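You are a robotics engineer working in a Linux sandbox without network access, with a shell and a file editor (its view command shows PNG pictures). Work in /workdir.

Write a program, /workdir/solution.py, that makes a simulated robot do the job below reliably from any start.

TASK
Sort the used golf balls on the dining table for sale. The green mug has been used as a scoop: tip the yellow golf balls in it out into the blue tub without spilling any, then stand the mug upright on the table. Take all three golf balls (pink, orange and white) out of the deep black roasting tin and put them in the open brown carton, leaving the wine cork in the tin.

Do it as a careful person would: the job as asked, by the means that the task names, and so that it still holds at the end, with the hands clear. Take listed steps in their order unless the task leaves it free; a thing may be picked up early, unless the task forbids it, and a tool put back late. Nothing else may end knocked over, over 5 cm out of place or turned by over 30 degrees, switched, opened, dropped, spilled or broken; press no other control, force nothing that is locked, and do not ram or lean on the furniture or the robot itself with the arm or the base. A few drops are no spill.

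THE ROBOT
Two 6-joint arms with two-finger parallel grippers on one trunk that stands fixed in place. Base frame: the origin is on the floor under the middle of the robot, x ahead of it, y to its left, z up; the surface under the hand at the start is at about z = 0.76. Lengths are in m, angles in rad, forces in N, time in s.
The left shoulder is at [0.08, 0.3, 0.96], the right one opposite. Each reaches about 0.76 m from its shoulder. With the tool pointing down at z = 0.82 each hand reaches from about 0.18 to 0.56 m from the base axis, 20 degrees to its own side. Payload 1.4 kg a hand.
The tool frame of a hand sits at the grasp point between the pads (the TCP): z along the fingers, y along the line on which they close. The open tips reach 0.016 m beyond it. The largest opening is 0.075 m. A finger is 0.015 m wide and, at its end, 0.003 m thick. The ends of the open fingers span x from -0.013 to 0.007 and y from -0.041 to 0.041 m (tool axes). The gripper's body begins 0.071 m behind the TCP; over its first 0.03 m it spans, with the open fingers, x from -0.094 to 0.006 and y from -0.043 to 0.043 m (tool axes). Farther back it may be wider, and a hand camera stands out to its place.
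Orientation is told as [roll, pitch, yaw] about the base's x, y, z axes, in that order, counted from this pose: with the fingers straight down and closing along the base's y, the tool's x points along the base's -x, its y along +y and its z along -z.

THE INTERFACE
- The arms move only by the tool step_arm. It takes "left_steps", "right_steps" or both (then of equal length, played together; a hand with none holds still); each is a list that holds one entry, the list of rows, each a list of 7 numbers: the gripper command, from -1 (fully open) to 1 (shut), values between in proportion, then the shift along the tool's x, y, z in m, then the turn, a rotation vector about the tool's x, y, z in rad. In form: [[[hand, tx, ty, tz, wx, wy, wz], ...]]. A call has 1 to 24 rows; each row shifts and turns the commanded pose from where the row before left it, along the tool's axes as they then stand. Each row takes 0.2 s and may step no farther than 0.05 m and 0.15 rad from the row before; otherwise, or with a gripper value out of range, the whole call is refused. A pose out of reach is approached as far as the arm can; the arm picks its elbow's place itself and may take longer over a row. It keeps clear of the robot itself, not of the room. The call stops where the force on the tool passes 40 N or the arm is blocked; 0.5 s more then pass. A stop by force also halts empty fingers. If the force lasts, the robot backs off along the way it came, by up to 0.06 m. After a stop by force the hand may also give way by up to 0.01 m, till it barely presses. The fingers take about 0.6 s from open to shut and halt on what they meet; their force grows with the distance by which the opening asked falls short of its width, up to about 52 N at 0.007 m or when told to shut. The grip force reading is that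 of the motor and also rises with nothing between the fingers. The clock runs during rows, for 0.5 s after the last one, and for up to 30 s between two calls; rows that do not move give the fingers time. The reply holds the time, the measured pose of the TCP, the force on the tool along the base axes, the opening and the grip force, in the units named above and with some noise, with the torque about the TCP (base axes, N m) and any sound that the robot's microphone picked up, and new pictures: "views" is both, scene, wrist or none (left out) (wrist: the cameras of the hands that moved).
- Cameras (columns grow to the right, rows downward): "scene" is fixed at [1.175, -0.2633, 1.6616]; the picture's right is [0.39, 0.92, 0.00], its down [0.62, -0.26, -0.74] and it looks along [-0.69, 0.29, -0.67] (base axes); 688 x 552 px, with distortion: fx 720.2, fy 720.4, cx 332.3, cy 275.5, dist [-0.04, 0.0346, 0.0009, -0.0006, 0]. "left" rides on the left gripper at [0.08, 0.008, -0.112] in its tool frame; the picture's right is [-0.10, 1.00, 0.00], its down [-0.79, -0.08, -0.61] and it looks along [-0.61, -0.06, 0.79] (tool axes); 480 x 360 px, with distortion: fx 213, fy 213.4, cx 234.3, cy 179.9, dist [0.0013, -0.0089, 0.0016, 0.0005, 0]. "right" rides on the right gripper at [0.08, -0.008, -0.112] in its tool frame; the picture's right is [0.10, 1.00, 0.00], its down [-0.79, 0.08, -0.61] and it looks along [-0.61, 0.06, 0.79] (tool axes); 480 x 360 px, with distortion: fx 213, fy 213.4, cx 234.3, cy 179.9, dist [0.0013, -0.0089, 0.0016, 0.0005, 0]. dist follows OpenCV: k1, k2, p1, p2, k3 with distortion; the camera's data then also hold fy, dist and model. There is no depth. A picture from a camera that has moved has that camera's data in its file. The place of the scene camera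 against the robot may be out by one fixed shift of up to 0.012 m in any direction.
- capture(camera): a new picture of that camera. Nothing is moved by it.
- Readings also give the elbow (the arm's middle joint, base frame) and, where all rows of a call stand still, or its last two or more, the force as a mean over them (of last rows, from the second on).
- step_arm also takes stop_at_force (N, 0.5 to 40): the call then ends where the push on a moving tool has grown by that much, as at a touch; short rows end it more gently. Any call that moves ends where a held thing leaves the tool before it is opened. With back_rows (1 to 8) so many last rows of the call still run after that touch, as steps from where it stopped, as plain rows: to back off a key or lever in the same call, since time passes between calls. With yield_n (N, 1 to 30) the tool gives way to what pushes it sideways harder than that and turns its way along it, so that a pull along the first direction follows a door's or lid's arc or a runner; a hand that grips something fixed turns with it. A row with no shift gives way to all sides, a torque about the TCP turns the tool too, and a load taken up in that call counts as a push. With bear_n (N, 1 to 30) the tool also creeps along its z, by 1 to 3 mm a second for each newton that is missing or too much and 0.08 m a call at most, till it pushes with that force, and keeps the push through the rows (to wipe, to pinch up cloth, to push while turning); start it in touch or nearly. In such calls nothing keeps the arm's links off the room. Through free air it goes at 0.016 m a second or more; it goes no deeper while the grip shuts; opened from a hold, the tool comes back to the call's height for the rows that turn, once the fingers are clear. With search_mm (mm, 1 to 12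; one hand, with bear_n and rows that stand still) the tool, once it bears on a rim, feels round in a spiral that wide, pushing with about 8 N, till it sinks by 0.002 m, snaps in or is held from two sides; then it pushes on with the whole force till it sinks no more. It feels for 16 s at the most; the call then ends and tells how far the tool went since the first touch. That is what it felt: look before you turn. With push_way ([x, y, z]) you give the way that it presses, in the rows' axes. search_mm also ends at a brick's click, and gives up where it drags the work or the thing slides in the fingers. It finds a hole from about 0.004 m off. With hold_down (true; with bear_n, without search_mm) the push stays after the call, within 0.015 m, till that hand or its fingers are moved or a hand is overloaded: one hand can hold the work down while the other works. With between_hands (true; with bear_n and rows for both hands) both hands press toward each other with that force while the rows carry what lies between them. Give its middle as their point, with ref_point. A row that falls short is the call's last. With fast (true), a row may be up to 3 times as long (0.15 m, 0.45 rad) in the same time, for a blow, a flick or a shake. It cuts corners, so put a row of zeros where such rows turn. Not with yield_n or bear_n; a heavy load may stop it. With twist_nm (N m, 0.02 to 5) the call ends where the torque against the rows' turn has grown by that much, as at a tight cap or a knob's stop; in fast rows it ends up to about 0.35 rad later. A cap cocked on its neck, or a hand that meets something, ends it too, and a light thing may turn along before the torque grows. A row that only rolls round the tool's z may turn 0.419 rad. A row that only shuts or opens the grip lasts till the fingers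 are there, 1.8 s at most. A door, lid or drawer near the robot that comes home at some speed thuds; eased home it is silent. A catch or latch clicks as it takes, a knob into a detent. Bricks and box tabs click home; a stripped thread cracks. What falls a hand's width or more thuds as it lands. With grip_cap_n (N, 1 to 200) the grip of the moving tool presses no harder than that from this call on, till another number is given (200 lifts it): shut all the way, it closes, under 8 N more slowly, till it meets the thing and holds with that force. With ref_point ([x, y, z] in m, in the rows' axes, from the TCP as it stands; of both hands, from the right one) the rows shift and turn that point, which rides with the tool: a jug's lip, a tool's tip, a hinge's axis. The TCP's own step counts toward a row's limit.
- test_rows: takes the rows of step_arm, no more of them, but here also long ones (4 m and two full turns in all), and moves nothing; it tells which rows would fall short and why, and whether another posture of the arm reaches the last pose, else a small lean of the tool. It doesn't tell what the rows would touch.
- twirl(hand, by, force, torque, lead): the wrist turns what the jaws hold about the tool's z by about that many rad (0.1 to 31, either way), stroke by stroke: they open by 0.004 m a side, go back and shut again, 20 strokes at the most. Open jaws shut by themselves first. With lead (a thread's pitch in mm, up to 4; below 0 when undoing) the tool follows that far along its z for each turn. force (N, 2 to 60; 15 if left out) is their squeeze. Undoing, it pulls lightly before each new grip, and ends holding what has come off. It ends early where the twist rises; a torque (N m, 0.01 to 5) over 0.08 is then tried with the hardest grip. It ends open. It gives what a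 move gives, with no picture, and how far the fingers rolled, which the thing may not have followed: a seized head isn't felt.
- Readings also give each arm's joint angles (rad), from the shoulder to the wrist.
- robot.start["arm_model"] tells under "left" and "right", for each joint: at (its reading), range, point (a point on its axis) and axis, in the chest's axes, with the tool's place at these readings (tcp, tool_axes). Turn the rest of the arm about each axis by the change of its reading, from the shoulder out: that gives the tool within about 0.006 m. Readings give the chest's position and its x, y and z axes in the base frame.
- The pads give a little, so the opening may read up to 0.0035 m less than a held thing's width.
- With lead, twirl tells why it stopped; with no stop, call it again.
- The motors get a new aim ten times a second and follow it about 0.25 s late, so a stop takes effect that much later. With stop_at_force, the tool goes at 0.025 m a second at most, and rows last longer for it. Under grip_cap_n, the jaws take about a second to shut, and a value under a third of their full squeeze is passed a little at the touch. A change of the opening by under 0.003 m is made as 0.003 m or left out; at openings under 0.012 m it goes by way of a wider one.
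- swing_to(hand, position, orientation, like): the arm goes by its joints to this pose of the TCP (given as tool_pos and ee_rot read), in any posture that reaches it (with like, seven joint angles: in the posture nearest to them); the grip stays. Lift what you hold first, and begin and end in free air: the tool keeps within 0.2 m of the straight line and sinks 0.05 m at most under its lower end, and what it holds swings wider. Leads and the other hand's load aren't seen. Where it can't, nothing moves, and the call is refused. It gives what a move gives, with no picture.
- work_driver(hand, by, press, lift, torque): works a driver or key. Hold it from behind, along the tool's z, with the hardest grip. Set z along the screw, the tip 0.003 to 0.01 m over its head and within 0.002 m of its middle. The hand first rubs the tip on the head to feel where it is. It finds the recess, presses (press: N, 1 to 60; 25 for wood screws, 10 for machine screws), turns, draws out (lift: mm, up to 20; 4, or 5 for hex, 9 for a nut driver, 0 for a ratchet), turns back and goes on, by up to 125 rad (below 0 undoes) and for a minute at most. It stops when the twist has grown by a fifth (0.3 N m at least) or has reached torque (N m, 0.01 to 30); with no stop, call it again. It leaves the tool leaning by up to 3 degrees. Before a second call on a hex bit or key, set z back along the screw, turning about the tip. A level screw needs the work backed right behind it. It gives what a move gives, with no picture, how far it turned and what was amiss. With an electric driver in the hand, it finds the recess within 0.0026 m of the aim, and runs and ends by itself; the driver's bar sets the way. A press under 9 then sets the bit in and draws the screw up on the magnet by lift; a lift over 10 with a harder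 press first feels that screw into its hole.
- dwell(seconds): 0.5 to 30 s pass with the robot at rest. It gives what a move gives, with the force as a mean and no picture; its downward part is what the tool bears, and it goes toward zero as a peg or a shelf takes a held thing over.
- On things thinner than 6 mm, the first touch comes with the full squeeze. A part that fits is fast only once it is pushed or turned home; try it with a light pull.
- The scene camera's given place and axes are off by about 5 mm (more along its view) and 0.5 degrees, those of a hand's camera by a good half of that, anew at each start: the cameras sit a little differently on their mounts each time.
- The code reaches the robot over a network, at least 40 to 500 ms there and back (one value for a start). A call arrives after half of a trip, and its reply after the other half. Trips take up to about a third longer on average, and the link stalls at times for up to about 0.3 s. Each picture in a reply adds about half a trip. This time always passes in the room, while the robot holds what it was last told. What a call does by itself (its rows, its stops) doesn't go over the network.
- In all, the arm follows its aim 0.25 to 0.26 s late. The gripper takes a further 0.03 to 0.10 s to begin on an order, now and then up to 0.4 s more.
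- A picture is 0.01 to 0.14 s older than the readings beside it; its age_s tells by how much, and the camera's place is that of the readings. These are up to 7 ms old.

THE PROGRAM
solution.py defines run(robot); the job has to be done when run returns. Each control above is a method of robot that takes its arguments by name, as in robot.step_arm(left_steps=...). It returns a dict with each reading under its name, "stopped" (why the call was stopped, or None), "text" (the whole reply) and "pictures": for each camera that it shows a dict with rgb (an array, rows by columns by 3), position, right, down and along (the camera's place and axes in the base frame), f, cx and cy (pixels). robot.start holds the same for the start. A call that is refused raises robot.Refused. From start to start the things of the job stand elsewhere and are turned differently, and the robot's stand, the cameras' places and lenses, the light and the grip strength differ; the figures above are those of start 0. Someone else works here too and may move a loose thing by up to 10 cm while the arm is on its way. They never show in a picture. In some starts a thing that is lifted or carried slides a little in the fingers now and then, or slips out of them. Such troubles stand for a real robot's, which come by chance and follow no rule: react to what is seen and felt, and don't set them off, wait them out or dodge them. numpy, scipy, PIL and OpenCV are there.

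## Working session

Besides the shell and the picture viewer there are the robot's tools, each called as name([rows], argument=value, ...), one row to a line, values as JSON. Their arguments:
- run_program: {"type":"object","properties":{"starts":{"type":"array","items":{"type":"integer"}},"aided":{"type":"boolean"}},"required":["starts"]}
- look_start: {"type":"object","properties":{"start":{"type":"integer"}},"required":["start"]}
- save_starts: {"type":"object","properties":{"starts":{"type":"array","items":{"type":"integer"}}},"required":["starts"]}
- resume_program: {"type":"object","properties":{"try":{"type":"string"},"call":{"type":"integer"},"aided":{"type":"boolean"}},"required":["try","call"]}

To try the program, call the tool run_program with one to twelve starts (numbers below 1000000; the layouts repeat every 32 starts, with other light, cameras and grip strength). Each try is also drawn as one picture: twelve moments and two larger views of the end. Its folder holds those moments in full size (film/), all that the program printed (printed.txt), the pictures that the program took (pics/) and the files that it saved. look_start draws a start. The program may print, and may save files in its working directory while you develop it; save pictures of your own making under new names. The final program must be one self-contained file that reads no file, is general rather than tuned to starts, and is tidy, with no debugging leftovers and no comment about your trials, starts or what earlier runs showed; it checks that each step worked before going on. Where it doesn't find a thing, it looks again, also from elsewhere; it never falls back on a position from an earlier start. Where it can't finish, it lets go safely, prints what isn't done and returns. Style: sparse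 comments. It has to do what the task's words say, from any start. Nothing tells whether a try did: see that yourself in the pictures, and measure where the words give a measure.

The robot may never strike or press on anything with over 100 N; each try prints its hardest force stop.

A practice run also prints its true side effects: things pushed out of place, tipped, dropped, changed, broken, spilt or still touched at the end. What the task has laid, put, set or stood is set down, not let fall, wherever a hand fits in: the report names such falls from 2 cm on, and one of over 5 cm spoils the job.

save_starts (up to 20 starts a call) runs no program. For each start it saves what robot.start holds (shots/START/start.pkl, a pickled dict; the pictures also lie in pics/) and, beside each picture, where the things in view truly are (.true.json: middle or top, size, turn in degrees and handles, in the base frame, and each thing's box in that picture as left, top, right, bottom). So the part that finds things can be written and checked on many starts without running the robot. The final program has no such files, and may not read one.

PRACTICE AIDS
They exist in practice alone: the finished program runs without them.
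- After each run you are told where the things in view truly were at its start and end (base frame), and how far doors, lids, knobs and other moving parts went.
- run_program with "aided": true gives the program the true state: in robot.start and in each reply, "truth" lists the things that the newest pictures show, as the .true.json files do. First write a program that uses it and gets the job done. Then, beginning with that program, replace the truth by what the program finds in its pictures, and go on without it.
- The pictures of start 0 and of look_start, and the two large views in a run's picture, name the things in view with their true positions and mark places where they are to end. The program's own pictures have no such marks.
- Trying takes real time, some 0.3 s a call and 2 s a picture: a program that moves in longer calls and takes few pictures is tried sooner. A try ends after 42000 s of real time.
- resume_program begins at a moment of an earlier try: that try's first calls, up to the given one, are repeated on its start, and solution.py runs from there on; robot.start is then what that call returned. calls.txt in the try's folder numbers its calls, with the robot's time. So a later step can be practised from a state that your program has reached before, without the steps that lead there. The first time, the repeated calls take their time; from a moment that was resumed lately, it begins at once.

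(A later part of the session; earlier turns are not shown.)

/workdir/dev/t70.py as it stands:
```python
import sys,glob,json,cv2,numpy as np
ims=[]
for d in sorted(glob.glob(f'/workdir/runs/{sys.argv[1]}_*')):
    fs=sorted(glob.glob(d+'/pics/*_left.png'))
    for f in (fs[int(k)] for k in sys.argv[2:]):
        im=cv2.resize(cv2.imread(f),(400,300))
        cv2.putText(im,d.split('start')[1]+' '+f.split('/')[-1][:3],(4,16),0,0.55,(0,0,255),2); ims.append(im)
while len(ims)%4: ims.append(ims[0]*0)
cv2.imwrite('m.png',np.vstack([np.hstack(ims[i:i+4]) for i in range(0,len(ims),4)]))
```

run_program(starts=[4110,4118,4119,4120,4121,4122,4123,4124,4125,4126,4127])

```text
start 4110: the program ran to its end; ended at 183 s after 118 calls; force stops 0; side effects: none; picture: runs/036_start4110/film.png
truly, at the start (base frame, m): mug middle [0.496, -0.308, 0.807], turned 176.0 degrees; clean-ball tub middle [0.531, -0.14, 0.782], turned -94.0 degrees; muddy golf ball middle [0.518, -0.297, 0.788], turned -81.0 degrees; golf ball middle [0.51, -0.322, 0.822], turned 17.0 degrees; dining table top [0.486, -0.057, 0.76], turned -94.0 degrees; muddy golf ball middle [0.43, 0.147, 0.785], turned -94.0 degrees; sale carton middle [0.393, -0.11, 0.782], turned 87.0 degrees; muddy golf ball middle [0.57, 0.138, 0.785], turned -94.0 degrees; muddy golf ball middle [0.5, 0.143, 0.785], turned -94.0 degrees; roasting tin middle [0.497, 0.143, 0.797], turned -94.0 degrees; monoxide detector test button middle [0.676, 0.217, 0.797], slid to -0.0 (shut 0.0, open 0.003); wine cork middle [0.605, 0.07, 0.786], turned -94.0 degrees; monoxide detector middle [0.71, 0.244, 0.777], turned -94.0 degrees; muddy golf ball middle [0.7, 0.386, 0.784], turned -9.0 degrees; vacuum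 sealer stop button middle [0.623, -0.718, 0.882], slid to -0.0 (shut 0.0, open 0.003); monoxide detector battery flap middle [0.737, 0.242, 0.798], turned to -0.0 degrees (shut 0.0, open 120.0)
truly, at the end (base frame, m): mug middle [0.495, -0.308, 0.807], turned 180.0 degrees; clean-ball tub middle [0.531, -0.137, 0.782], turned -94.0 degrees; muddy golf ball middle [0.564, -0.172, 0.785], turned 104.0 degrees; golf ball middle [0.489, -0.145, 0.785], turned -164.0 degrees; dining table top [0.486, -0.057, 0.76], turned -94.0 degrees; muddy golf ball middle [0.418, -0.065, 0.785], turned -82.0 degrees; sale carton middle [0.393, -0.11, 0.782], turned 87.0 degrees; muddy golf ball middle [0.379, -0.087, 0.785], turned -82.0 degrees; muddy golf ball middle [0.41, -0.131, 0.785], turned -96.0 degrees; roasting tin middle [0.497, 0.143, 0.797], turned -94.0 degrees; food pouch middle [0.684, -0.381, 0.767]
truly, parts that move: monoxide detector test button slides from 0 (shut) to 3 (open) mm: -0 at the start, -0 to -0 on the way, -0 at the end; vacuum sealer stop button slides from 0 (shut) to 3 (open) mm: -0 at the start, -0 to -0 on the way, -0 at the end; monoxide detector battery flap turns from 0 (shut) to 120 (open) degrees: -0 at the start, -0 to -0 on the way, -0 at the end; label printer freezer button slides from 0 (shut) to 3 (open) mm: -0 at the start, -0 to -0 on the way, -0 at the end; label printer wine button slides from 0 (shut) to 3 (open) mm: -0 at the start, -0 to -0 on the way, -0 at the end; label printer balls button slides from 0 (shut) to 3 (open) mm: -0 at the start, -0 to -0 on the way, -0 at the end; label printer power switch turns from -9 (shut) to 9 (open) degrees: -9 at the start, -9 to -9 on the way, -9 at the end; battery tester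 contact slider slides from 0 (shut) to 10 (open) mm: 0 at the start, 0 to 0 on the way, 0 at the end
Done.

start 4118: the program ran to its end; ended at 194 s after 122 calls; force stops 0; side effects: none; picture: runs/036_start4118/film.png
truly, at the start (base frame, m): mug middle [0.59, -0.206, 0.807], turned -175.0 degrees; clean-ball tub middle [0.597, 0.019, 0.782], turned 9.0 degrees; muddy golf ball middle [0.609, -0.192, 0.788], turned -71.0 degrees; golf ball middle [0.606, -0.218, 0.822], turned 26.0 degrees; dining table top [0.539, 0.04, 0.76], turned -85.0 degrees; muddy golf ball middle [0.451, 0.233, 0.785], turned -85.0 degrees; sale carton middle [0.472, -0.046, 0.782], turned -85.0 degrees; muddy golf ball middle [0.59, 0.246, 0.785], turned -85.0 degrees; muddy golf ball middle [0.52, 0.24, 0.785], turned -85.0 degrees; roasting tin middle [0.517, 0.239, 0.797], turned -85.0 degrees; wine cork middle [0.636, 0.185, 0.786], turned -85.0 degrees; monoxide detector test button middle [0.682, 0.341, 0.797], slid to -0.0 (shut 0.0, open 0.003); monoxide detector middle [0.711, 0.373, 0.777], turned -85.0 degrees; battery tester middle [0.717, 0.227, 0.777], turned -85.0 degrees; monoxide detector battery flap middle [0.738, 0.376, 0.798], turned to -0.0 degrees (shut 0.0, open 120.0); muddy golf ball middle [0.679, 0.512, 0.784], turned 1.0 degrees
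truly, at the end (base frame, m): mug middle [0.592, -0.21, 0.807], turned -171.0 degrees; clean-ball tub middle [0.595, 0.024, 0.782], turned 8.0 degrees; muddy golf ball middle [0.627, -0.011, 0.785], turned -94.0 degrees; golf ball middle [0.557, 0.006, 0.785], turned -89.0 degrees; dining table top [0.539, 0.04, 0.76], turned -85.0 degrees; muddy golf ball middle [0.49, -0.019, 0.785], turned -86.0 degrees; sale carton middle [0.472, -0.046, 0.782], turned -85.0 degrees; muddy golf ball middle [0.449, -0.042, 0.785], turned -75.0 degrees; muddy golf ball middle [0.494, -0.07, 0.785], turned -88.0 degrees; roasting tin middle [0.517, 0.239, 0.797], turned -85.0 degrees; monoxide detector test button middle [0.682, 0.341, 0.797], slid to -0.0 (shut 0.0, open 0.003); wine cork middle [0.636, 0.185, 0.786], turned -85.0 degrees; muddy golf ball middle [0.679, 0.512, 0.784], turned 1.0 degrees
truly, parts that move: monoxide detector test button slides from 0 (shut) to 3 (open) mm: -0 at the start, -0 to -0 on the way, -0 at the end; monoxide detector battery flap turns from 0 (shut) to 120 (open) degrees: -0 at the start, -0 to -0 on the way, -0 at the end; vacuum sealer start button slides from 0 (shut) to 3 (open) mm: -0 at the start, -0 to -0 on the way, -0 at the end; label printer balls button slides from 0 (shut) to 3 (open) mm: -0 at the start, -0 to -0 on the way, -0 at the end; label printer wine button slides from 0 (shut) to 3 (open) mm: -0 at the start, -0 to -0 on the way, -0 at the end; label printer freezer button slides from 0 (shut) to 3 (open) mm: -0 at the start, -0 to -0 on the way, -0 at the end; label printer power switch turns from -9 (shut) to 9 (open) degrees: -9 at the start, -9 to -9 on the way, -9 at the end; battery tester contact slider slides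 from 0 (shut) to 10 (open) mm: 0 at the start, 0 to 0 on the way, 0 at the end
Done.

start 4119: the program ran to its end; ended at 197 s after 109 calls; force stops 0; side effects: none; picture: runs/036_start4119/film.png
truly, at the start (base frame, m): mug middle [0.556, -0.262, 0.807], turned -178.0 degrees; clean-ball tub middle [0.572, -0.091, 0.782], turned -88.0 degrees; muddy golf ball middle [0.576, -0.249, 0.788], turned -74.0 degrees; golf ball middle [0.571, -0.275, 0.822], turned 23.0 degrees; dining table top [0.518, -0.014, 0.76], turned -88.0 degrees; muddy golf ball middle [0.44, 0.183, 0.785], turned -88.0 degrees; sale carton middle [0.439, -0.078, 0.782], turned -84.0 degrees; muddy golf ball middle [0.58, 0.189, 0.785], turned -88.0 degrees; muddy golf ball middle [0.51, 0.186, 0.785], turned -88.0 degrees; roasting tin middle [0.507, 0.186, 0.797], turned -88.0 degrees; monoxide detector test button middle [0.676, 0.279, 0.797], slid to -0.0 (shut 0.0, open 0.003); wine cork middle [0.622, 0.126, 0.786], turned -88.0 degrees; monoxide detector middle [0.707, 0.31, 0.777], turned -88.0 degrees; muddy golf ball middle [0.682, 0.45, 0.784], turned -2.0 degrees; monoxide detector battery flap middle [0.734, 0.311, 0.798], turned to -0.0 degrees (shut 0.0, open 120.0); battery tester middle [0.706, 0.163, 0.777], turned -88.0 degrees
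truly, at the end (base frame, m): mug middle [0.555, -0.264, 0.807], turned -175.0 degrees; clean-ball tub middle [0.571, -0.089, 0.782], turned -88.0 degrees; muddy golf ball middle [0.596, -0.128, 0.785], turned -96.0 degrees; golf ball middle [0.532, -0.13, 0.785], turned -120.0 degrees; dining table top [0.518, -0.014, 0.76], turned -88.0 degrees; muddy golf ball middle [0.463, -0.111, 0.785], turned -84.0 degrees; sale carton middle [0.439, -0.078, 0.782], turned -84.0 degrees; muddy golf ball middle [0.425, -0.091, 0.785], turned -80.0 degrees; muddy golf ball middle [0.454, -0.05, 0.785], turned -85.0 degrees; roasting tin middle [0.507, 0.186, 0.797], turned -88.0 degrees; monoxide detector test button middle [0.676, 0.279, 0.797], slid to -0.0 (shut 0.0, open 0.003); muddy golf ball middle [0.682, 0.45, 0.784], turned -2.0 degrees
truly, parts that move: monoxide detector test button slides from 0 (shut) to 3 (open) mm: -0 at the start, -0 to -0 on the way, -0 at the end; monoxide detector battery flap turns from 0 (shut) to 120 (open) degrees: -0 at the start, -0 to -0 on the way, -0 at the end; label printer balls button slides from 0 (shut) to 3 (open) mm: -0 at the start, -0 to -0 on the way, -0 at the end; vacuum sealer start button slides from 0 (shut) to 3 (open) mm: -0 at the start, -0 to -0 on the way, -0 at the end; label printer wine button slides from 0 (shut) to 3 (open) mm: -0 at the start, -0 to -0 on the way, -0 at the end; label printer freezer button slides from 0 (shut) to 3 (open) mm: -0 at the start, -0 to -0 on the way, -0 at the end; label printer power switch turns from -9 (shut) to 9 (open) degrees: -9 at the start, -9 to -9 on the way, -9 at the end; battery tester contact slider slides from 0 (shut) to 10 (open) mm: 0 at the start, 0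 to 0 on the way, 0 at the end
Done.

start 4120: the program ran to its end; ended at 187 s after 109 calls; force stops 0; side effects: none; picture: runs/036_start4120/film.png
truly, at the start (base frame, m): mug middle [0.564, -0.22, 0.807], turned 178.0 degrees; clean-ball tub middle [0.603, 0.006, 0.782], turned 178.0 degrees; muddy golf ball middle [0.585, -0.208, 0.788], turned -79.0 degrees; golf ball middle [0.578, -0.234, 0.822], turned 19.0 degrees; dining table top [0.544, 0.031, 0.76], turned -92.0 degrees; muddy golf ball middle [0.48, 0.233, 0.785], turned -92.0 degrees; sale carton middle [0.467, -0.047, 0.782], turned -92.0 degrees; muddy golf ball middle [0.62, 0.228, 0.785], turned -92.0 degrees; muddy golf ball middle [0.55, 0.231, 0.785], turned -92.0 degrees; roasting tin middle [0.547, 0.231, 0.797], turned -92.0 degrees; wine cork middle [0.658, 0.162, 0.786], turned -92.0 degrees; monoxide detector test button middle [0.723, 0.311, 0.797], slid to -0.0 (shut 0.0, open 0.003); monoxide detector middle [0.756, 0.339, 0.777], turned -92.0 degrees; food pouch middle [0.755, -0.286, 0.767]; battery tester middle [0.744, 0.194, 0.777], turned -92.0 degrees; monoxide detector battery flap middle [0.783, 0.338, 0.798], turned to -0.0 degrees (shut 0.0, open 120.0)
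truly, at the end (base frame, m): mug middle [0.558, -0.224, 0.807], turned -180.0 degrees; clean-ball tub middle [0.599, 0.008, 0.782], turned 178.0 degrees; muddy golf ball middle [0.625, -0.031, 0.785], turned 160.0 degrees; golf ball middle [0.608, 0.043, 0.785], turned -6.0 degrees; dining table top [0.544, 0.031, 0.76], turned -92.0 degrees; muddy golf ball middle [0.487, -0.072, 0.785], turned -93.0 degrees; sale carton middle [0.467, -0.047, 0.782], turned -92.0 degrees; muddy golf ball middle [0.452, -0.044, 0.785], turned -66.0 degrees; muddy golf ball middle [0.491, -0.021, 0.785], turned -92.0 degrees; roasting tin middle [0.547, 0.231, 0.797], turned -92.0 degrees
truly, parts that move: monoxide detector test button slides from 0 (shut) to 3 (open) mm: -0 at the start, -0 to -0 on the way, -0 at the end; monoxide detector battery flap turns from 0 (shut) to 120 (open) degrees: -0 at the start, -0 to -0 on the way, -0 at the end; vacuum sealer start button slides from 0 (shut) to 3 (open) mm: -0 at the start, -0 to -0 on the way, -0 at the end; vacuum sealer stop button slides from 0 (shut) to 3 (open) mm: -0 at the start, -0 to -0 on the way, -0 at the end; label printer balls button slides from 0 (shut) to 3 (open) mm: -0 at the start, -0 to -0 on the way, -0 at the end; label printer wine button slides from 0 (shut) to 3 (open) mm: -0 at the start, -0 to -0 on the way, -0 at the end; label printer power switch turns from -9 (shut) to 9 (open) degrees: -9 at the start, -9 to -9 on the way, -9 at the end; label printer freezer button slides from 0 (shut) to 3 (open) mm: -0 at the start, -0 to -0 on the way, -0 at the end
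Done.

start 4121: the program ran to its end; ended at 180 s after 108 calls; force stops 0; side effects: none; picture: runs/036_start4121/film.png
truly, at the start (base frame, m): mug middle [0.544, -0.245, 0.807], turned -180.0 degrees; clean-ball tub middle [0.574, -0.069, 0.782], turned -92.0 degrees; muddy golf ball middle [0.565, -0.232, 0.788], turned -77.0 degrees; golf ball middle [0.559, -0.258, 0.822], turned 21.0 degrees; dining table top [0.516, 0.005, 0.76], turned -90.0 degrees; muddy golf ball middle [0.445, 0.205, 0.785], turned -90.0 degrees; sale carton middle [0.441, -0.075, 0.782], turned -90.0 degrees; muddy golf ball middle [0.585, 0.205, 0.785], turned -90.0 degrees; muddy golf ball middle [0.515, 0.205, 0.785], turned -90.0 degrees; roasting tin middle [0.512, 0.205, 0.797], turned -90.0 degrees; wine cork middle [0.625, 0.141, 0.786], turned -90.0 degrees; monoxide detector test button middle [0.685, 0.292, 0.797], slid to -0.0 (shut 0.0, open 0.003); monoxide detector middle [0.717, 0.321, 0.777], turned -90.0 degrees; food pouch middle [0.737, -0.304, 0.767]; battery tester middle [0.71, 0.175, 0.777], turned -90.0 degrees; muddy golf ball middle [0.697, 0.462, 0.784], turned -4.0 degrees
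truly, at the end (base frame, m): mug middle [0.542, -0.247, 0.807], turned -176.0 degrees; clean-ball tub middle [0.574, -0.064, 0.782], turned -92.0 degrees; muddy golf ball middle [0.588, -0.09, 0.785], turned -82.0 degrees; golf ball middle [0.538, -0.103, 0.785], turned 177.0 degrees; dining table top [0.516, 0.005, 0.76], turned -90.0 degrees; muddy golf ball middle [0.467, -0.03, 0.785], turned -90.0 degrees; sale carton middle [0.441, -0.075, 0.782], turned -90.0 degrees; muddy golf ball middle [0.423, -0.055, 0.785], turned -76.0 degrees; muddy golf ball middle [0.459, -0.1, 0.785], turned -108.0 degrees; roasting tin middle [0.512, 0.205, 0.797], turned -90.0 degrees; monoxide detector test button middle [0.685, 0.292, 0.797], slid to -0.0 (shut 0.0, open 0.003)
truly, parts that move: monoxide detector test button slides from 0 (shut) to 3 (open) mm: -0 at the start, -0 to -0 on the way, -0 at the end; vacuum sealer start button slides from 0 (shut) to 3 (open) mm: -0 at the start, -0 to -0 on the way, -0 at the end; label printer balls button slides from 0 (shut) to 3 (open) mm: -0 at the start, -0 to -0 on the way, -0 at the end; label printer wine button slides from 0 (shut) to 3 (open) mm: -0 at the start, -0 to -0 on the way, -0 at the end; label printer power switch turns from -9 (shut) to 9 (open) degrees: -9 at the start, -9 to -9 on the way, -9 at the end; label printer freezer button slides from 0 (shut) to 3 (open) mm: -0 at the start, -0 to -0 on the way, -0 at the end; battery tester contact slider slides from 0 (shut) to 10 (open) mm: 0 at the start, 0 to 0 on the way, 0 at the end; monoxide detector battery flap turns from 0 (shut) to 120 (open) degrees: -0 at the start, -0 to -0 on the way, -0 at the end
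Done.

start 4122: the program ran to its end; ended at 231 s after 152 calls; force stops 0; side effects: none; picture: runs/036_start4122/film.png
truly, at the start (base frame, m): mug middle [0.502, -0.352, 0.807], turned 173.0 degrees; clean-ball tub middle [0.564, -0.097, 0.782], turned 84.0 degrees; golf ball middle [0.515, -0.367, 0.822], turned 14.0 degrees; dining table top [0.504, -0.1, 0.76], turned -97.0 degrees; muddy golf ball middle [0.459, 0.107, 0.785], turned -97.0 degrees; sale carton middle [0.415, -0.184, 0.782], turned 75.0 degrees; muddy golf ball middle [0.598, 0.09, 0.785], turned -97.0 degrees; muddy golf ball middle [0.528, 0.098, 0.785], turned -97.0 degrees; roasting tin middle [0.525, 0.099, 0.797], turned -97.0 degrees; vacuum sealer start button middle [0.615, -0.708, 0.882], slid to -0.0 (shut 0.0, open 0.003); monoxide detector test button middle [0.707, 0.163, 0.797], slid to -0.0 (shut 0.0, open 0.003); muddy golf ball middle [0.74, 0.331, 0.784], turned -12.0 degrees; monoxide detector middle [0.743, 0.188, 0.777], turned -97.0 degrees; vacuum sealer stop button middle [0.608, -0.767, 0.882], slid to -0.0 (shut 0.0, open 0.003); wine cork middle [0.63, 0.021, 0.786], turned -97.0 degrees; monoxide detector battery flap middle [0.77, 0.185, 0.798], turned to -0.0 degrees (shut 0.0, open 120.0)
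truly, at the end (base frame, m): mug middle [0.5, -0.353, 0.807], turned 175.0 degrees; clean-ball tub middle [0.564, -0.095, 0.782], turned 84.0 degrees; muddy golf ball middle [0.571, -0.107, 0.785], turned -3.0 degrees; golf ball middle [0.523, -0.096, 0.785], turned -77.0 degrees; dining table top [0.504, -0.1, 0.76], turned -97.0 degrees; muddy golf ball middle [0.438, -0.163, 0.785], turned -92.0 degrees; sale carton middle [0.412, -0.186, 0.782], turned 75.0 degrees; muddy golf ball middle [0.386, -0.185, 0.785], turned -121.0 degrees; muddy golf ball middle [0.425, -0.219, 0.785], turned -115.0 degrees; roasting tin middle [0.525, 0.099, 0.797], turned -97.0 degrees; food pouch middle [0.686, -0.434, 0.767]
truly, parts that move: vacuum sealer start button slides from 0 (shut) to 3 (open) mm: -0 at the start, -0 to -0 on the way, -0 at the end; monoxide detector test button slides from 0 (shut) to 3 (open) mm: -0 at the start, -0 to -0 on the way, -0 at the end; vacuum sealer stop button slides from 0 (shut) to 3 (open) mm: -0 at the start, -0 to -0 on the way, -0 at the end; monoxide detector battery flap turns from 0 (shut) to 120 (open) degrees: -0 at the start, -0 to -0 on the way, -0 at the end; label printer balls button slides from 0 (shut) to 3 (open) mm: -0 at the start, -0 to -0 on the way, -0 at the end; label printer wine button slides from 0 (shut) to 3 (open) mm: -0 at the start, -0 to -0 on the way, -0 at the end; label printer power switch turns from -9 (shut) to 9 (open) degrees: -9 at the start, -9 to -9 on the way, -9 at the end; label printer freezer button slides from 0 (shut) to 3 (open) mm: -0 at the start, -0 to -0 on the way, -0 at the end
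the mug has slid too far down
Done.

start 4123: the program ran to its end; ended at 203 s after 131 calls; force stops 0; side effects: none; picture: runs/036_start4123/film.png
truly, at the start (base frame, m): mug middle [0.584, -0.187, 0.807], turned -173.0 degrees; clean-ball tub middle [0.596, -0.003, 0.782], turned 4.0 degrees; muddy golf ball middle [0.603, -0.173, 0.788], turned -70.0 degrees; golf ball middle [0.6, -0.199, 0.822], turned 27.0 degrees; dining table top [0.527, 0.058, 0.76], turned -83.0 degrees; muddy golf ball middle [0.434, 0.248, 0.785], turned -83.0 degrees; sale carton middle [0.462, -0.031, 0.782], turned -83.0 degrees; muddy golf ball middle [0.573, 0.265, 0.785], turned -83.0 degrees; muddy golf ball middle [0.503, 0.256, 0.785], turned -83.0 degrees; roasting tin middle [0.5, 0.256, 0.797], turned -83.0 degrees; wine cork middle [0.62, 0.205, 0.786], turned -83.0 degrees; monoxide detector test button middle [0.662, 0.362, 0.797], slid to -0.0 (shut 0.0, open 0.003); monoxide detector middle [0.691, 0.394, 0.777], turned -83.0 degrees; battery tester middle [0.701, 0.249, 0.777], turned -83.0 degrees; monoxide detector battery flap middle [0.717, 0.398, 0.798], turned to -0.0 degrees (shut 0.0, open 120.0); battery tester contact slider middle [0.723, 0.217, 0.801], slid to 0.0 (shut 0.0, open 0.01)
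truly, at the end (base frame, m): mug middle [0.583, -0.189, 0.807], turned -170.0 degrees; clean-ball tub middle [0.595, 0.002, 0.782], turned 4.0 degrees; muddy golf ball middle [0.638, -0.033, 0.785], turned -144.0 degrees; golf ball middle [0.568, -0.039, 0.785], turned -146.0 degrees; dining table top [0.527, 0.058, 0.76], turned -83.0 degrees; muddy golf ball middle [0.484, -0.053, 0.785], turned -86.0 degrees; sale carton middle [0.462, -0.031, 0.782], turned -83.0 degrees; muddy golf ball middle [0.441, -0.02, 0.785], turned -75.0 degrees; muddy golf ball middle [0.48, -0.001, 0.785], turned -81.0 degrees; roasting tin middle [0.5, 0.256, 0.797], turned -83.0 degrees; monoxide detector test button middle [0.662, 0.362, 0.797], slid to -0.0 (shut 0.0, open 0.003); wine cork middle [0.62, 0.205, 0.786], turned -83.0 degrees; muddy golf ball middle [0.655, 0.532, 0.784], turned 2.0 degrees; monoxide detector middle [0.691, 0.394, 0.777], turned -83.0 degrees
truly, parts that move: monoxide detector test button slides from 0 (shut) to 3 (open) mm: -0 at the start, -0 to -0 on the way, -0 at the end; monoxide detector battery flap turns from 0 (shut) to 120 (open) degrees: -0 at the start, -0 to -0 on the way, -0 at the end; battery tester contact slider slides from 0 (shut) to 10 (open) mm: 0 at the start, 0 to 0 on the way, 0 at the end; vacuum sealer start button slides from 0 (shut) to 3 (open) mm: -0 at the start, -0 to -0 on the way, -0 at the end; label printer balls button slides from 0 (shut) to 3 (open) mm: -0 at the start, -0 to -0 on the way, -0 at the end; label printer wine button slides from 0 (shut) to 3 (open) mm: -0 at the start, -0 to -0 on the way, -0 at the end; label printer freezer button slides from 0 (shut) to 3 (open) mm: -0 at the start, -0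 to -0 on the way, -0 at the end; label printer power switch turns from -9 (shut) to 9 (open) degrees: -9 at the start, -9 to -9 on the way, -9 at the end
Done.

start 4124: the program ran to its end; ended at 229 s after 124 calls; force stops 0; side effects: none; picture: runs/036_start4124/film.png
truly, at the start (base frame, m): mug middle [0.564, -0.251, 0.807], turned 178.0 degrees; clean-ball tub middle [0.608, -0.02, 0.782], turned -93.0 degrees; muddy golf ball middle [0.585, -0.239, 0.788], turned -79.0 degrees; golf ball middle [0.578, -0.264, 0.822], turned 18.0 degrees; dining table top [0.546, 0.0, 0.76], turned -92.0 degrees; muddy golf ball middle [0.484, 0.203, 0.785], turned -92.0 degrees; sale carton middle [0.468, -0.077, 0.782], turned -92.0 degrees; muddy golf ball middle [0.624, 0.197, 0.785], turned -92.0 degrees; muddy golf ball middle [0.554, 0.2, 0.785], turned -92.0 degrees; roasting tin middle [0.551, 0.2, 0.797], turned -92.0 degrees; wine cork middle [0.661, 0.131, 0.786], turned -92.0 degrees; monoxide detector test button middle [0.727, 0.28, 0.797], slid to -0.0 (shut 0.0, open 0.003); monoxide detector middle [0.761, 0.307, 0.777], turned -92.0 degrees; food pouch middle [0.754, -0.318, 0.767]; muddy golf ball middle [0.747, 0.449, 0.784], turned -7.0 degrees; battery tester middle [0.748, 0.162, 0.777], turned -92.0 degrees
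truly, at the end (base frame, m): mug middle [0.56, -0.255, 0.807], turned 179.0 degrees; clean-ball tub middle [0.607, -0.018, 0.782], turned -94.0 degrees; muddy golf ball middle [0.645, -0.061, 0.785], turned -148.0 degrees; golf ball middle [0.6, 0.022, 0.785], turned 162.0 degrees; dining table top [0.546, 0.0, 0.76], turned -92.0 degrees; muddy golf ball middle [0.486, -0.049, 0.785], turned -93.0 degrees; sale carton middle [0.468, -0.077, 0.782], turned -92.0 degrees; muddy golf ball middle [0.451, -0.077, 0.785], turned -81.0 degrees; muddy golf ball middle [0.486, -0.103, 0.785], turned -110.0 degrees; roasting tin middle [0.551, 0.2, 0.797], turned -92.0 degrees
truly, parts that move: monoxide detector test button slides from 0 (shut) to 3 (open) mm: -0 at the start, -0 to -0 on the way, -0 at the end; vacuum sealer start button slides from 0 (shut) to 3 (open) mm: -0 at the start, -0 to -0 on the way, -0 at the end; label printer balls button slides from 0 (shut) to 3 (open) mm: -0 at the start, -0 to -0 on the way, -0 at the end; label printer wine button slides from 0 (shut) to 3 (open) mm: -0 at the start, -0 to -0 on the way, -0 at the end; label printer power switch turns from -9 (shut) to 9 (open) degrees: -9 at the start, -9 to -9 on the way, -9 at the end; label printer freezer button slides from 0 (shut) to 3 (open) mm: -0 at the start, -0 to -0 on the way, -0 at the end; battery tester contact slider slides from 0 (shut) to 10 (open) mm: 0 at the start, 0 to 0 on the way, 0 at the end; monoxide detector battery flap turns from 0 (shut) to 120 (open) degrees: -0 at the start, -0 to -0 on the way, -0 at the end
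Done.

start 4125: the program ran to its end; ended at 242 s after 110 calls; force stops 0; side effects: none; picture: runs/036_start4125/film.png
truly, at the start (base frame, m): mug middle [0.54, -0.172, 0.807], turned -174.0 degrees; clean-ball tub middle [0.553, 0.035, 0.782], turned -80.0 degrees; golf ball middle [0.556, -0.184, 0.822], turned 26.0 degrees; dining table top [0.488, 0.074, 0.76], turned -84.0 degrees; muddy golf ball middle [0.399, 0.266, 0.785], turned -84.0 degrees; sale carton middle [0.422, -0.013, 0.782], turned -84.0 degrees; muddy golf ball middle [0.538, 0.28, 0.785], turned -84.0 degrees; muddy golf ball middle [0.468, 0.273, 0.785], turned -84.0 degrees; roasting tin middle [0.465, 0.272, 0.797], turned -84.0 degrees; wine cork middle [0.584, 0.219, 0.786], turned -84.0 degrees; monoxide detector test button middle [0.629, 0.375, 0.797], slid to -0.0 (shut 0.0, open 0.003); monoxide detector middle [0.658, 0.407, 0.777], turned -84.0 degrees; battery tester middle [0.665, 0.261, 0.777], turned -84.0 degrees; battery tester contact slider middle [0.687, 0.229, 0.801], slid to 0.0 (shut 0.0, open 0.01); monoxide detector battery flap middle [0.685, 0.41, 0.798], turned to -0.0 degrees (shut 0.0, open 120.0); pound coin middle [0.666, 0.151, 0.765], turned -143.0 degrees
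truly, at the end (base frame, m): mug middle [0.538, -0.175, 0.807], turned -171.0 degrees; clean-ball tub middle [0.553, 0.037, 0.782], turned -81.0 degrees; muddy golf ball middle [0.554, 0.049, 0.785], turned 64.0 degrees; golf ball middle [0.507, 0.07, 0.785], turned 18.0 degrees; dining table top [0.488, 0.074, 0.76], turned -84.0 degrees; muddy golf ball middle [0.447, -0.055, 0.785], turned -98.0 degrees; sale carton middle [0.422, -0.013, 0.782], turned -84.0 degrees; muddy golf ball middle [0.409, -0.026, 0.785], turned -63.0 degrees; muddy golf ball middle [0.437, 0.014, 0.785], turned -92.0 degrees; roasting tin middle [0.465, 0.272, 0.797], turned -84.0 degrees; monoxide detector test button middle [0.629, 0.375, 0.797], slid to -0.0 (shut 0.0, open 0.003); monoxide detector middle [0.658, 0.407, 0.777], turned -84.0 degrees; muddy golf ball middle [0.625, 0.546, 0.784], turned 1.0 degrees; monoxide detector battery flap middle [0.685, 0.41, 0.798], turned to -0.0 degrees (shut 0.0, open 120.0); battery tester middle [0.665, 0.261, 0.777], turned -84.0 degrees
truly, parts that move: monoxide detector test button slides from 0 (shut) to 3 (open) mm: -0 at the start, -0 to -0 on the way, -0 at the end; battery tester contact slider slides from 0 (shut) to 10 (open) mm: 0 at the start, 0 to 0 on the way, 0 at the end; monoxide detector battery flap turns from 0 (shut) to 120 (open) degrees: -0 at the start, -0 to -0 on the way, -0 at the end; vacuum sealer start button slides from 0 (shut) to 3 (open) mm: -0 at the start, -0 to -0 on the way, -0 at the end; vacuum sealer stop button slides from 0 (shut) to 3 (open) mm: -0 at the start, -0 to -0 on the way, -0 at the end; label printer balls button slides from 0 (shut) to 3 (open) mm: -0 at the start, -0 to -0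 on the way, -0 at the end; label printer wine button slides from 0 (shut) to 3 (open) mm: -0 at the start, -0 to -0 on the way, -0 at the end; label printer power switch turns from -9 (shut) to 9 (open) degrees: -9 at the start, -9 to -9 on the way, -9 at the end
Done.

start 4126: the program ran to its end; ended at 198 s after 113 calls; force stops 0; side effects: none; picture: runs/036_start4126/film.png
truly, at the start (base frame, m): mug middle [0.534, -0.225, 0.807], turned 177.0 degrees; clean-ball tub middle [0.567, -0.087, 0.782], turned 178.0 degrees; muddy golf ball middle [0.555, -0.214, 0.788], turned -79.0 degrees; golf ball middle [0.548, -0.239, 0.822], turned 18.0 degrees; dining table top [0.518, 0.025, 0.76], turned -93.0 degrees; muddy golf ball middle [0.457, 0.228, 0.785], turned -93.0 degrees; sale carton middle [0.439, -0.051, 0.782], turned -93.0 degrees; muddy golf ball middle [0.596, 0.222, 0.785], turned -93.0 degrees; muddy golf ball middle [0.527, 0.225, 0.785], turned -93.0 degrees; roasting tin middle [0.524, 0.225, 0.797], turned -93.0 degrees; wine cork middle [0.634, 0.156, 0.786], turned -93.0 degrees; monoxide detector test button middle [0.7, 0.304, 0.797], slid to -0.0 (shut 0.0, open 0.003); food pouch middle [0.724, -0.294, 0.767]; monoxide detector middle [0.734, 0.331, 0.777], turned -93.0 degrees; battery tester middle [0.72, 0.186, 0.777], turned -93.0 degrees; monoxide detector battery flap middle [0.761, 0.33, 0.798], turned to -0.0 degrees (shut 0.0, open 120.0)
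truly, at the end (base frame, m): mug middle [0.531, -0.224, 0.807], turned -179.0 degrees; clean-ball tub middle [0.567, -0.084, 0.782], turned 178.0 degrees; muddy golf ball middle [0.574, -0.082, 0.785], turned -71.0 degrees; golf ball middle [0.527, -0.044, 0.785], turned 103.0 degrees; dining table top [0.518, 0.025, 0.76], turned -93.0 degrees; muddy golf ball middle [0.454, -0.026, 0.785], turned -82.0 degrees; sale carton middle [0.439, -0.051, 0.782], turned -93.0 degrees; muddy golf ball middle [0.423, -0.061, 0.785], turned -84.0 degrees; muddy golf ball middle [0.462, -0.079, 0.785], turned -81.0 degrees; roasting tin middle [0.524, 0.225, 0.797], turned -93.0 degrees; vacuum sealer start button middle [0.674, -0.572, 0.882], slid to -0.0 (shut 0.0, open 0.003); monoxide detector test button middle [0.7, 0.304, 0.797], slid to -0.0 (shut 0.0, open 0.003)
truly, parts that move: monoxide detector test button slides from 0 (shut) to 3 (open) mm: -0 at the start, -0 to -0 on the way, -0 at the end; monoxide detector battery flap turns from 0 (shut) to 120 (open) degrees: -0 at the start, -0 to -0 on the way, -0 at the end; vacuum sealer start button slides from 0 (shut) to 3 (open) mm: -0 at the start, -0 to -0 on the way, -0 at the end; label printer balls button slides from 0 (shut) to 3 (open) mm: -0 at the start, -0 to -0 on the way, -0 at the end; vacuum sealer stop button slides from 0 (shut) to 3 (open) mm: -0 at the start, -0 to -0 on the way, -0 at the end; label printer wine button slides from 0 (shut) to 3 (open) mm: -0 at the start, -0 to -0 on the way, -0 at the end; label printer freezer button slides from 0 (shut) to 3 (open) mm: -0 at the start, -0 to -0 on the way, -0 at the end; label printer power switch turns from -9 (shut) to 9 (open) degrees: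 -9 at the start, -9 to -9 on the way, -9 at the end
Done.

start 4127: the program ran to its end; ended at 190 s after 112 calls; force stops 0; side effects: none; picture: runs/036_start4127/film.png
truly, at the start (base frame, m): mug middle [0.574, -0.135, 0.807], turned -174.0 degrees; clean-ball tub middle [0.582, 0.069, 0.782], turned 97.0 degrees; muddy golf ball middle [0.593, -0.121, 0.788], turned -71.0 degrees; golf ball middle [0.59, -0.147, 0.822], turned 27.0 degrees; dining table top [0.52, 0.11, 0.76], turned -84.0 degrees; muddy golf ball middle [0.429, 0.302, 0.785], turned -84.0 degrees; sale carton middle [0.454, 0.023, 0.782], turned -84.0 degrees; muddy golf ball middle [0.568, 0.317, 0.785], turned -84.0 degrees; muddy golf ball middle [0.498, 0.309, 0.785], turned -84.0 degrees; roasting tin middle [0.495, 0.309, 0.797], turned -84.0 degrees; wine cork middle [0.614, 0.256, 0.786], turned -84.0 degrees; monoxide detector test button middle [0.658, 0.413, 0.797], slid to -0.0 (shut 0.0, open 0.003); battery tester middle [0.695, 0.299, 0.777], turned -84.0 degrees; battery tester contact slider middle [0.717, 0.267, 0.801], slid to 0.0 (shut 0.0, open 0.01); monoxide detector middle [0.687, 0.445, 0.777], turned -84.0 degrees; pound coin middle [0.697, 0.189, 0.765], turned -142.0 degrees
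truly, at the end (base frame, m): mug middle [0.571, -0.133, 0.807], turned 168.0 degrees; clean-ball tub middle [0.578, 0.071, 0.782], turned 97.0 degrees; muddy golf ball middle [0.589, 0.031, 0.785], turned -135.0 degrees; golf ball middle [0.583, 0.078, 0.785], turned -64.0 degrees; dining table top [0.52, 0.11, 0.76], turned -84.0 degrees; muddy golf ball middle [0.479, -0.017, 0.785], turned -95.0 degrees; sale carton middle [0.454, 0.023, 0.782], turned -84.0 degrees; muddy golf ball middle [0.436, 0.026, 0.785], turned -80.0 degrees; muddy golf ball middle [0.471, 0.051, 0.785], turned -72.0 degrees; roasting tin middle [0.495, 0.309, 0.797], turned -84.0 degrees; wine cork middle [0.614, 0.256, 0.786], turned -84.0 degrees; monoxide detector test button middle [0.658, 0.413, 0.797], slid to -0.0 (shut 0.0, open 0.003); monoxide detector middle [0.687, 0.445, 0.777], turned -84.0 degrees; battery tester middle [0.695, 0.299, 0.777], turned -84.0 degrees; muddy golf ball middle [0.652, 0.583, 0.784], turned 1.0 degrees
truly, parts that move: monoxide detector test button slides from 0 (shut) to 3 (open) mm: -0 at the start, -0 to -0 on the way, -0 at the end; battery tester contact slider slides from 0 (shut) to 10 (open) mm: 0 at the start, 0 to 0 on the way, 0 at the end; vacuum sealer start button slides from 0 (shut) to 3 (open) mm: -0 at the start, -0 to -0 on the way, -0 at the end; vacuum sealer stop button slides from 0 (shut) to 3 (open) mm: -0 at the start, -0 to -0 on the way, -0 at the end; label printer balls button slides from 0 (shut) to 3 (open) mm: -0 at the start, -0 to -0 on the way, -0 at the end; label printer wine button slides from 0 (shut) to 3 (open) mm: -0 at the start, -0 to -0 on the way, -0 at the end; label printer power switch turns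 from -9 (shut) to 9 (open) degrees: -9 at the start, -9 to -9 on the way, -9 at the end; label printer freezer button slides from 0 (shut) to 3 (open) mm: -0 at the start, -0 to -0 on the way, -0 at the end
Done.
```

```bash
cd /workdir/dev && sed -i 's/(400,300)/(280,210)/;s/len(ims)%4/len(ims)%6/;s/ims\[i:i+4\]) for i in range(0,len(ims),4)/ims[i:i+6]) for i in range(0,len(ims),6)/' t70.py && python t70.py 036 -5 -1
```

```text
(no output)
```

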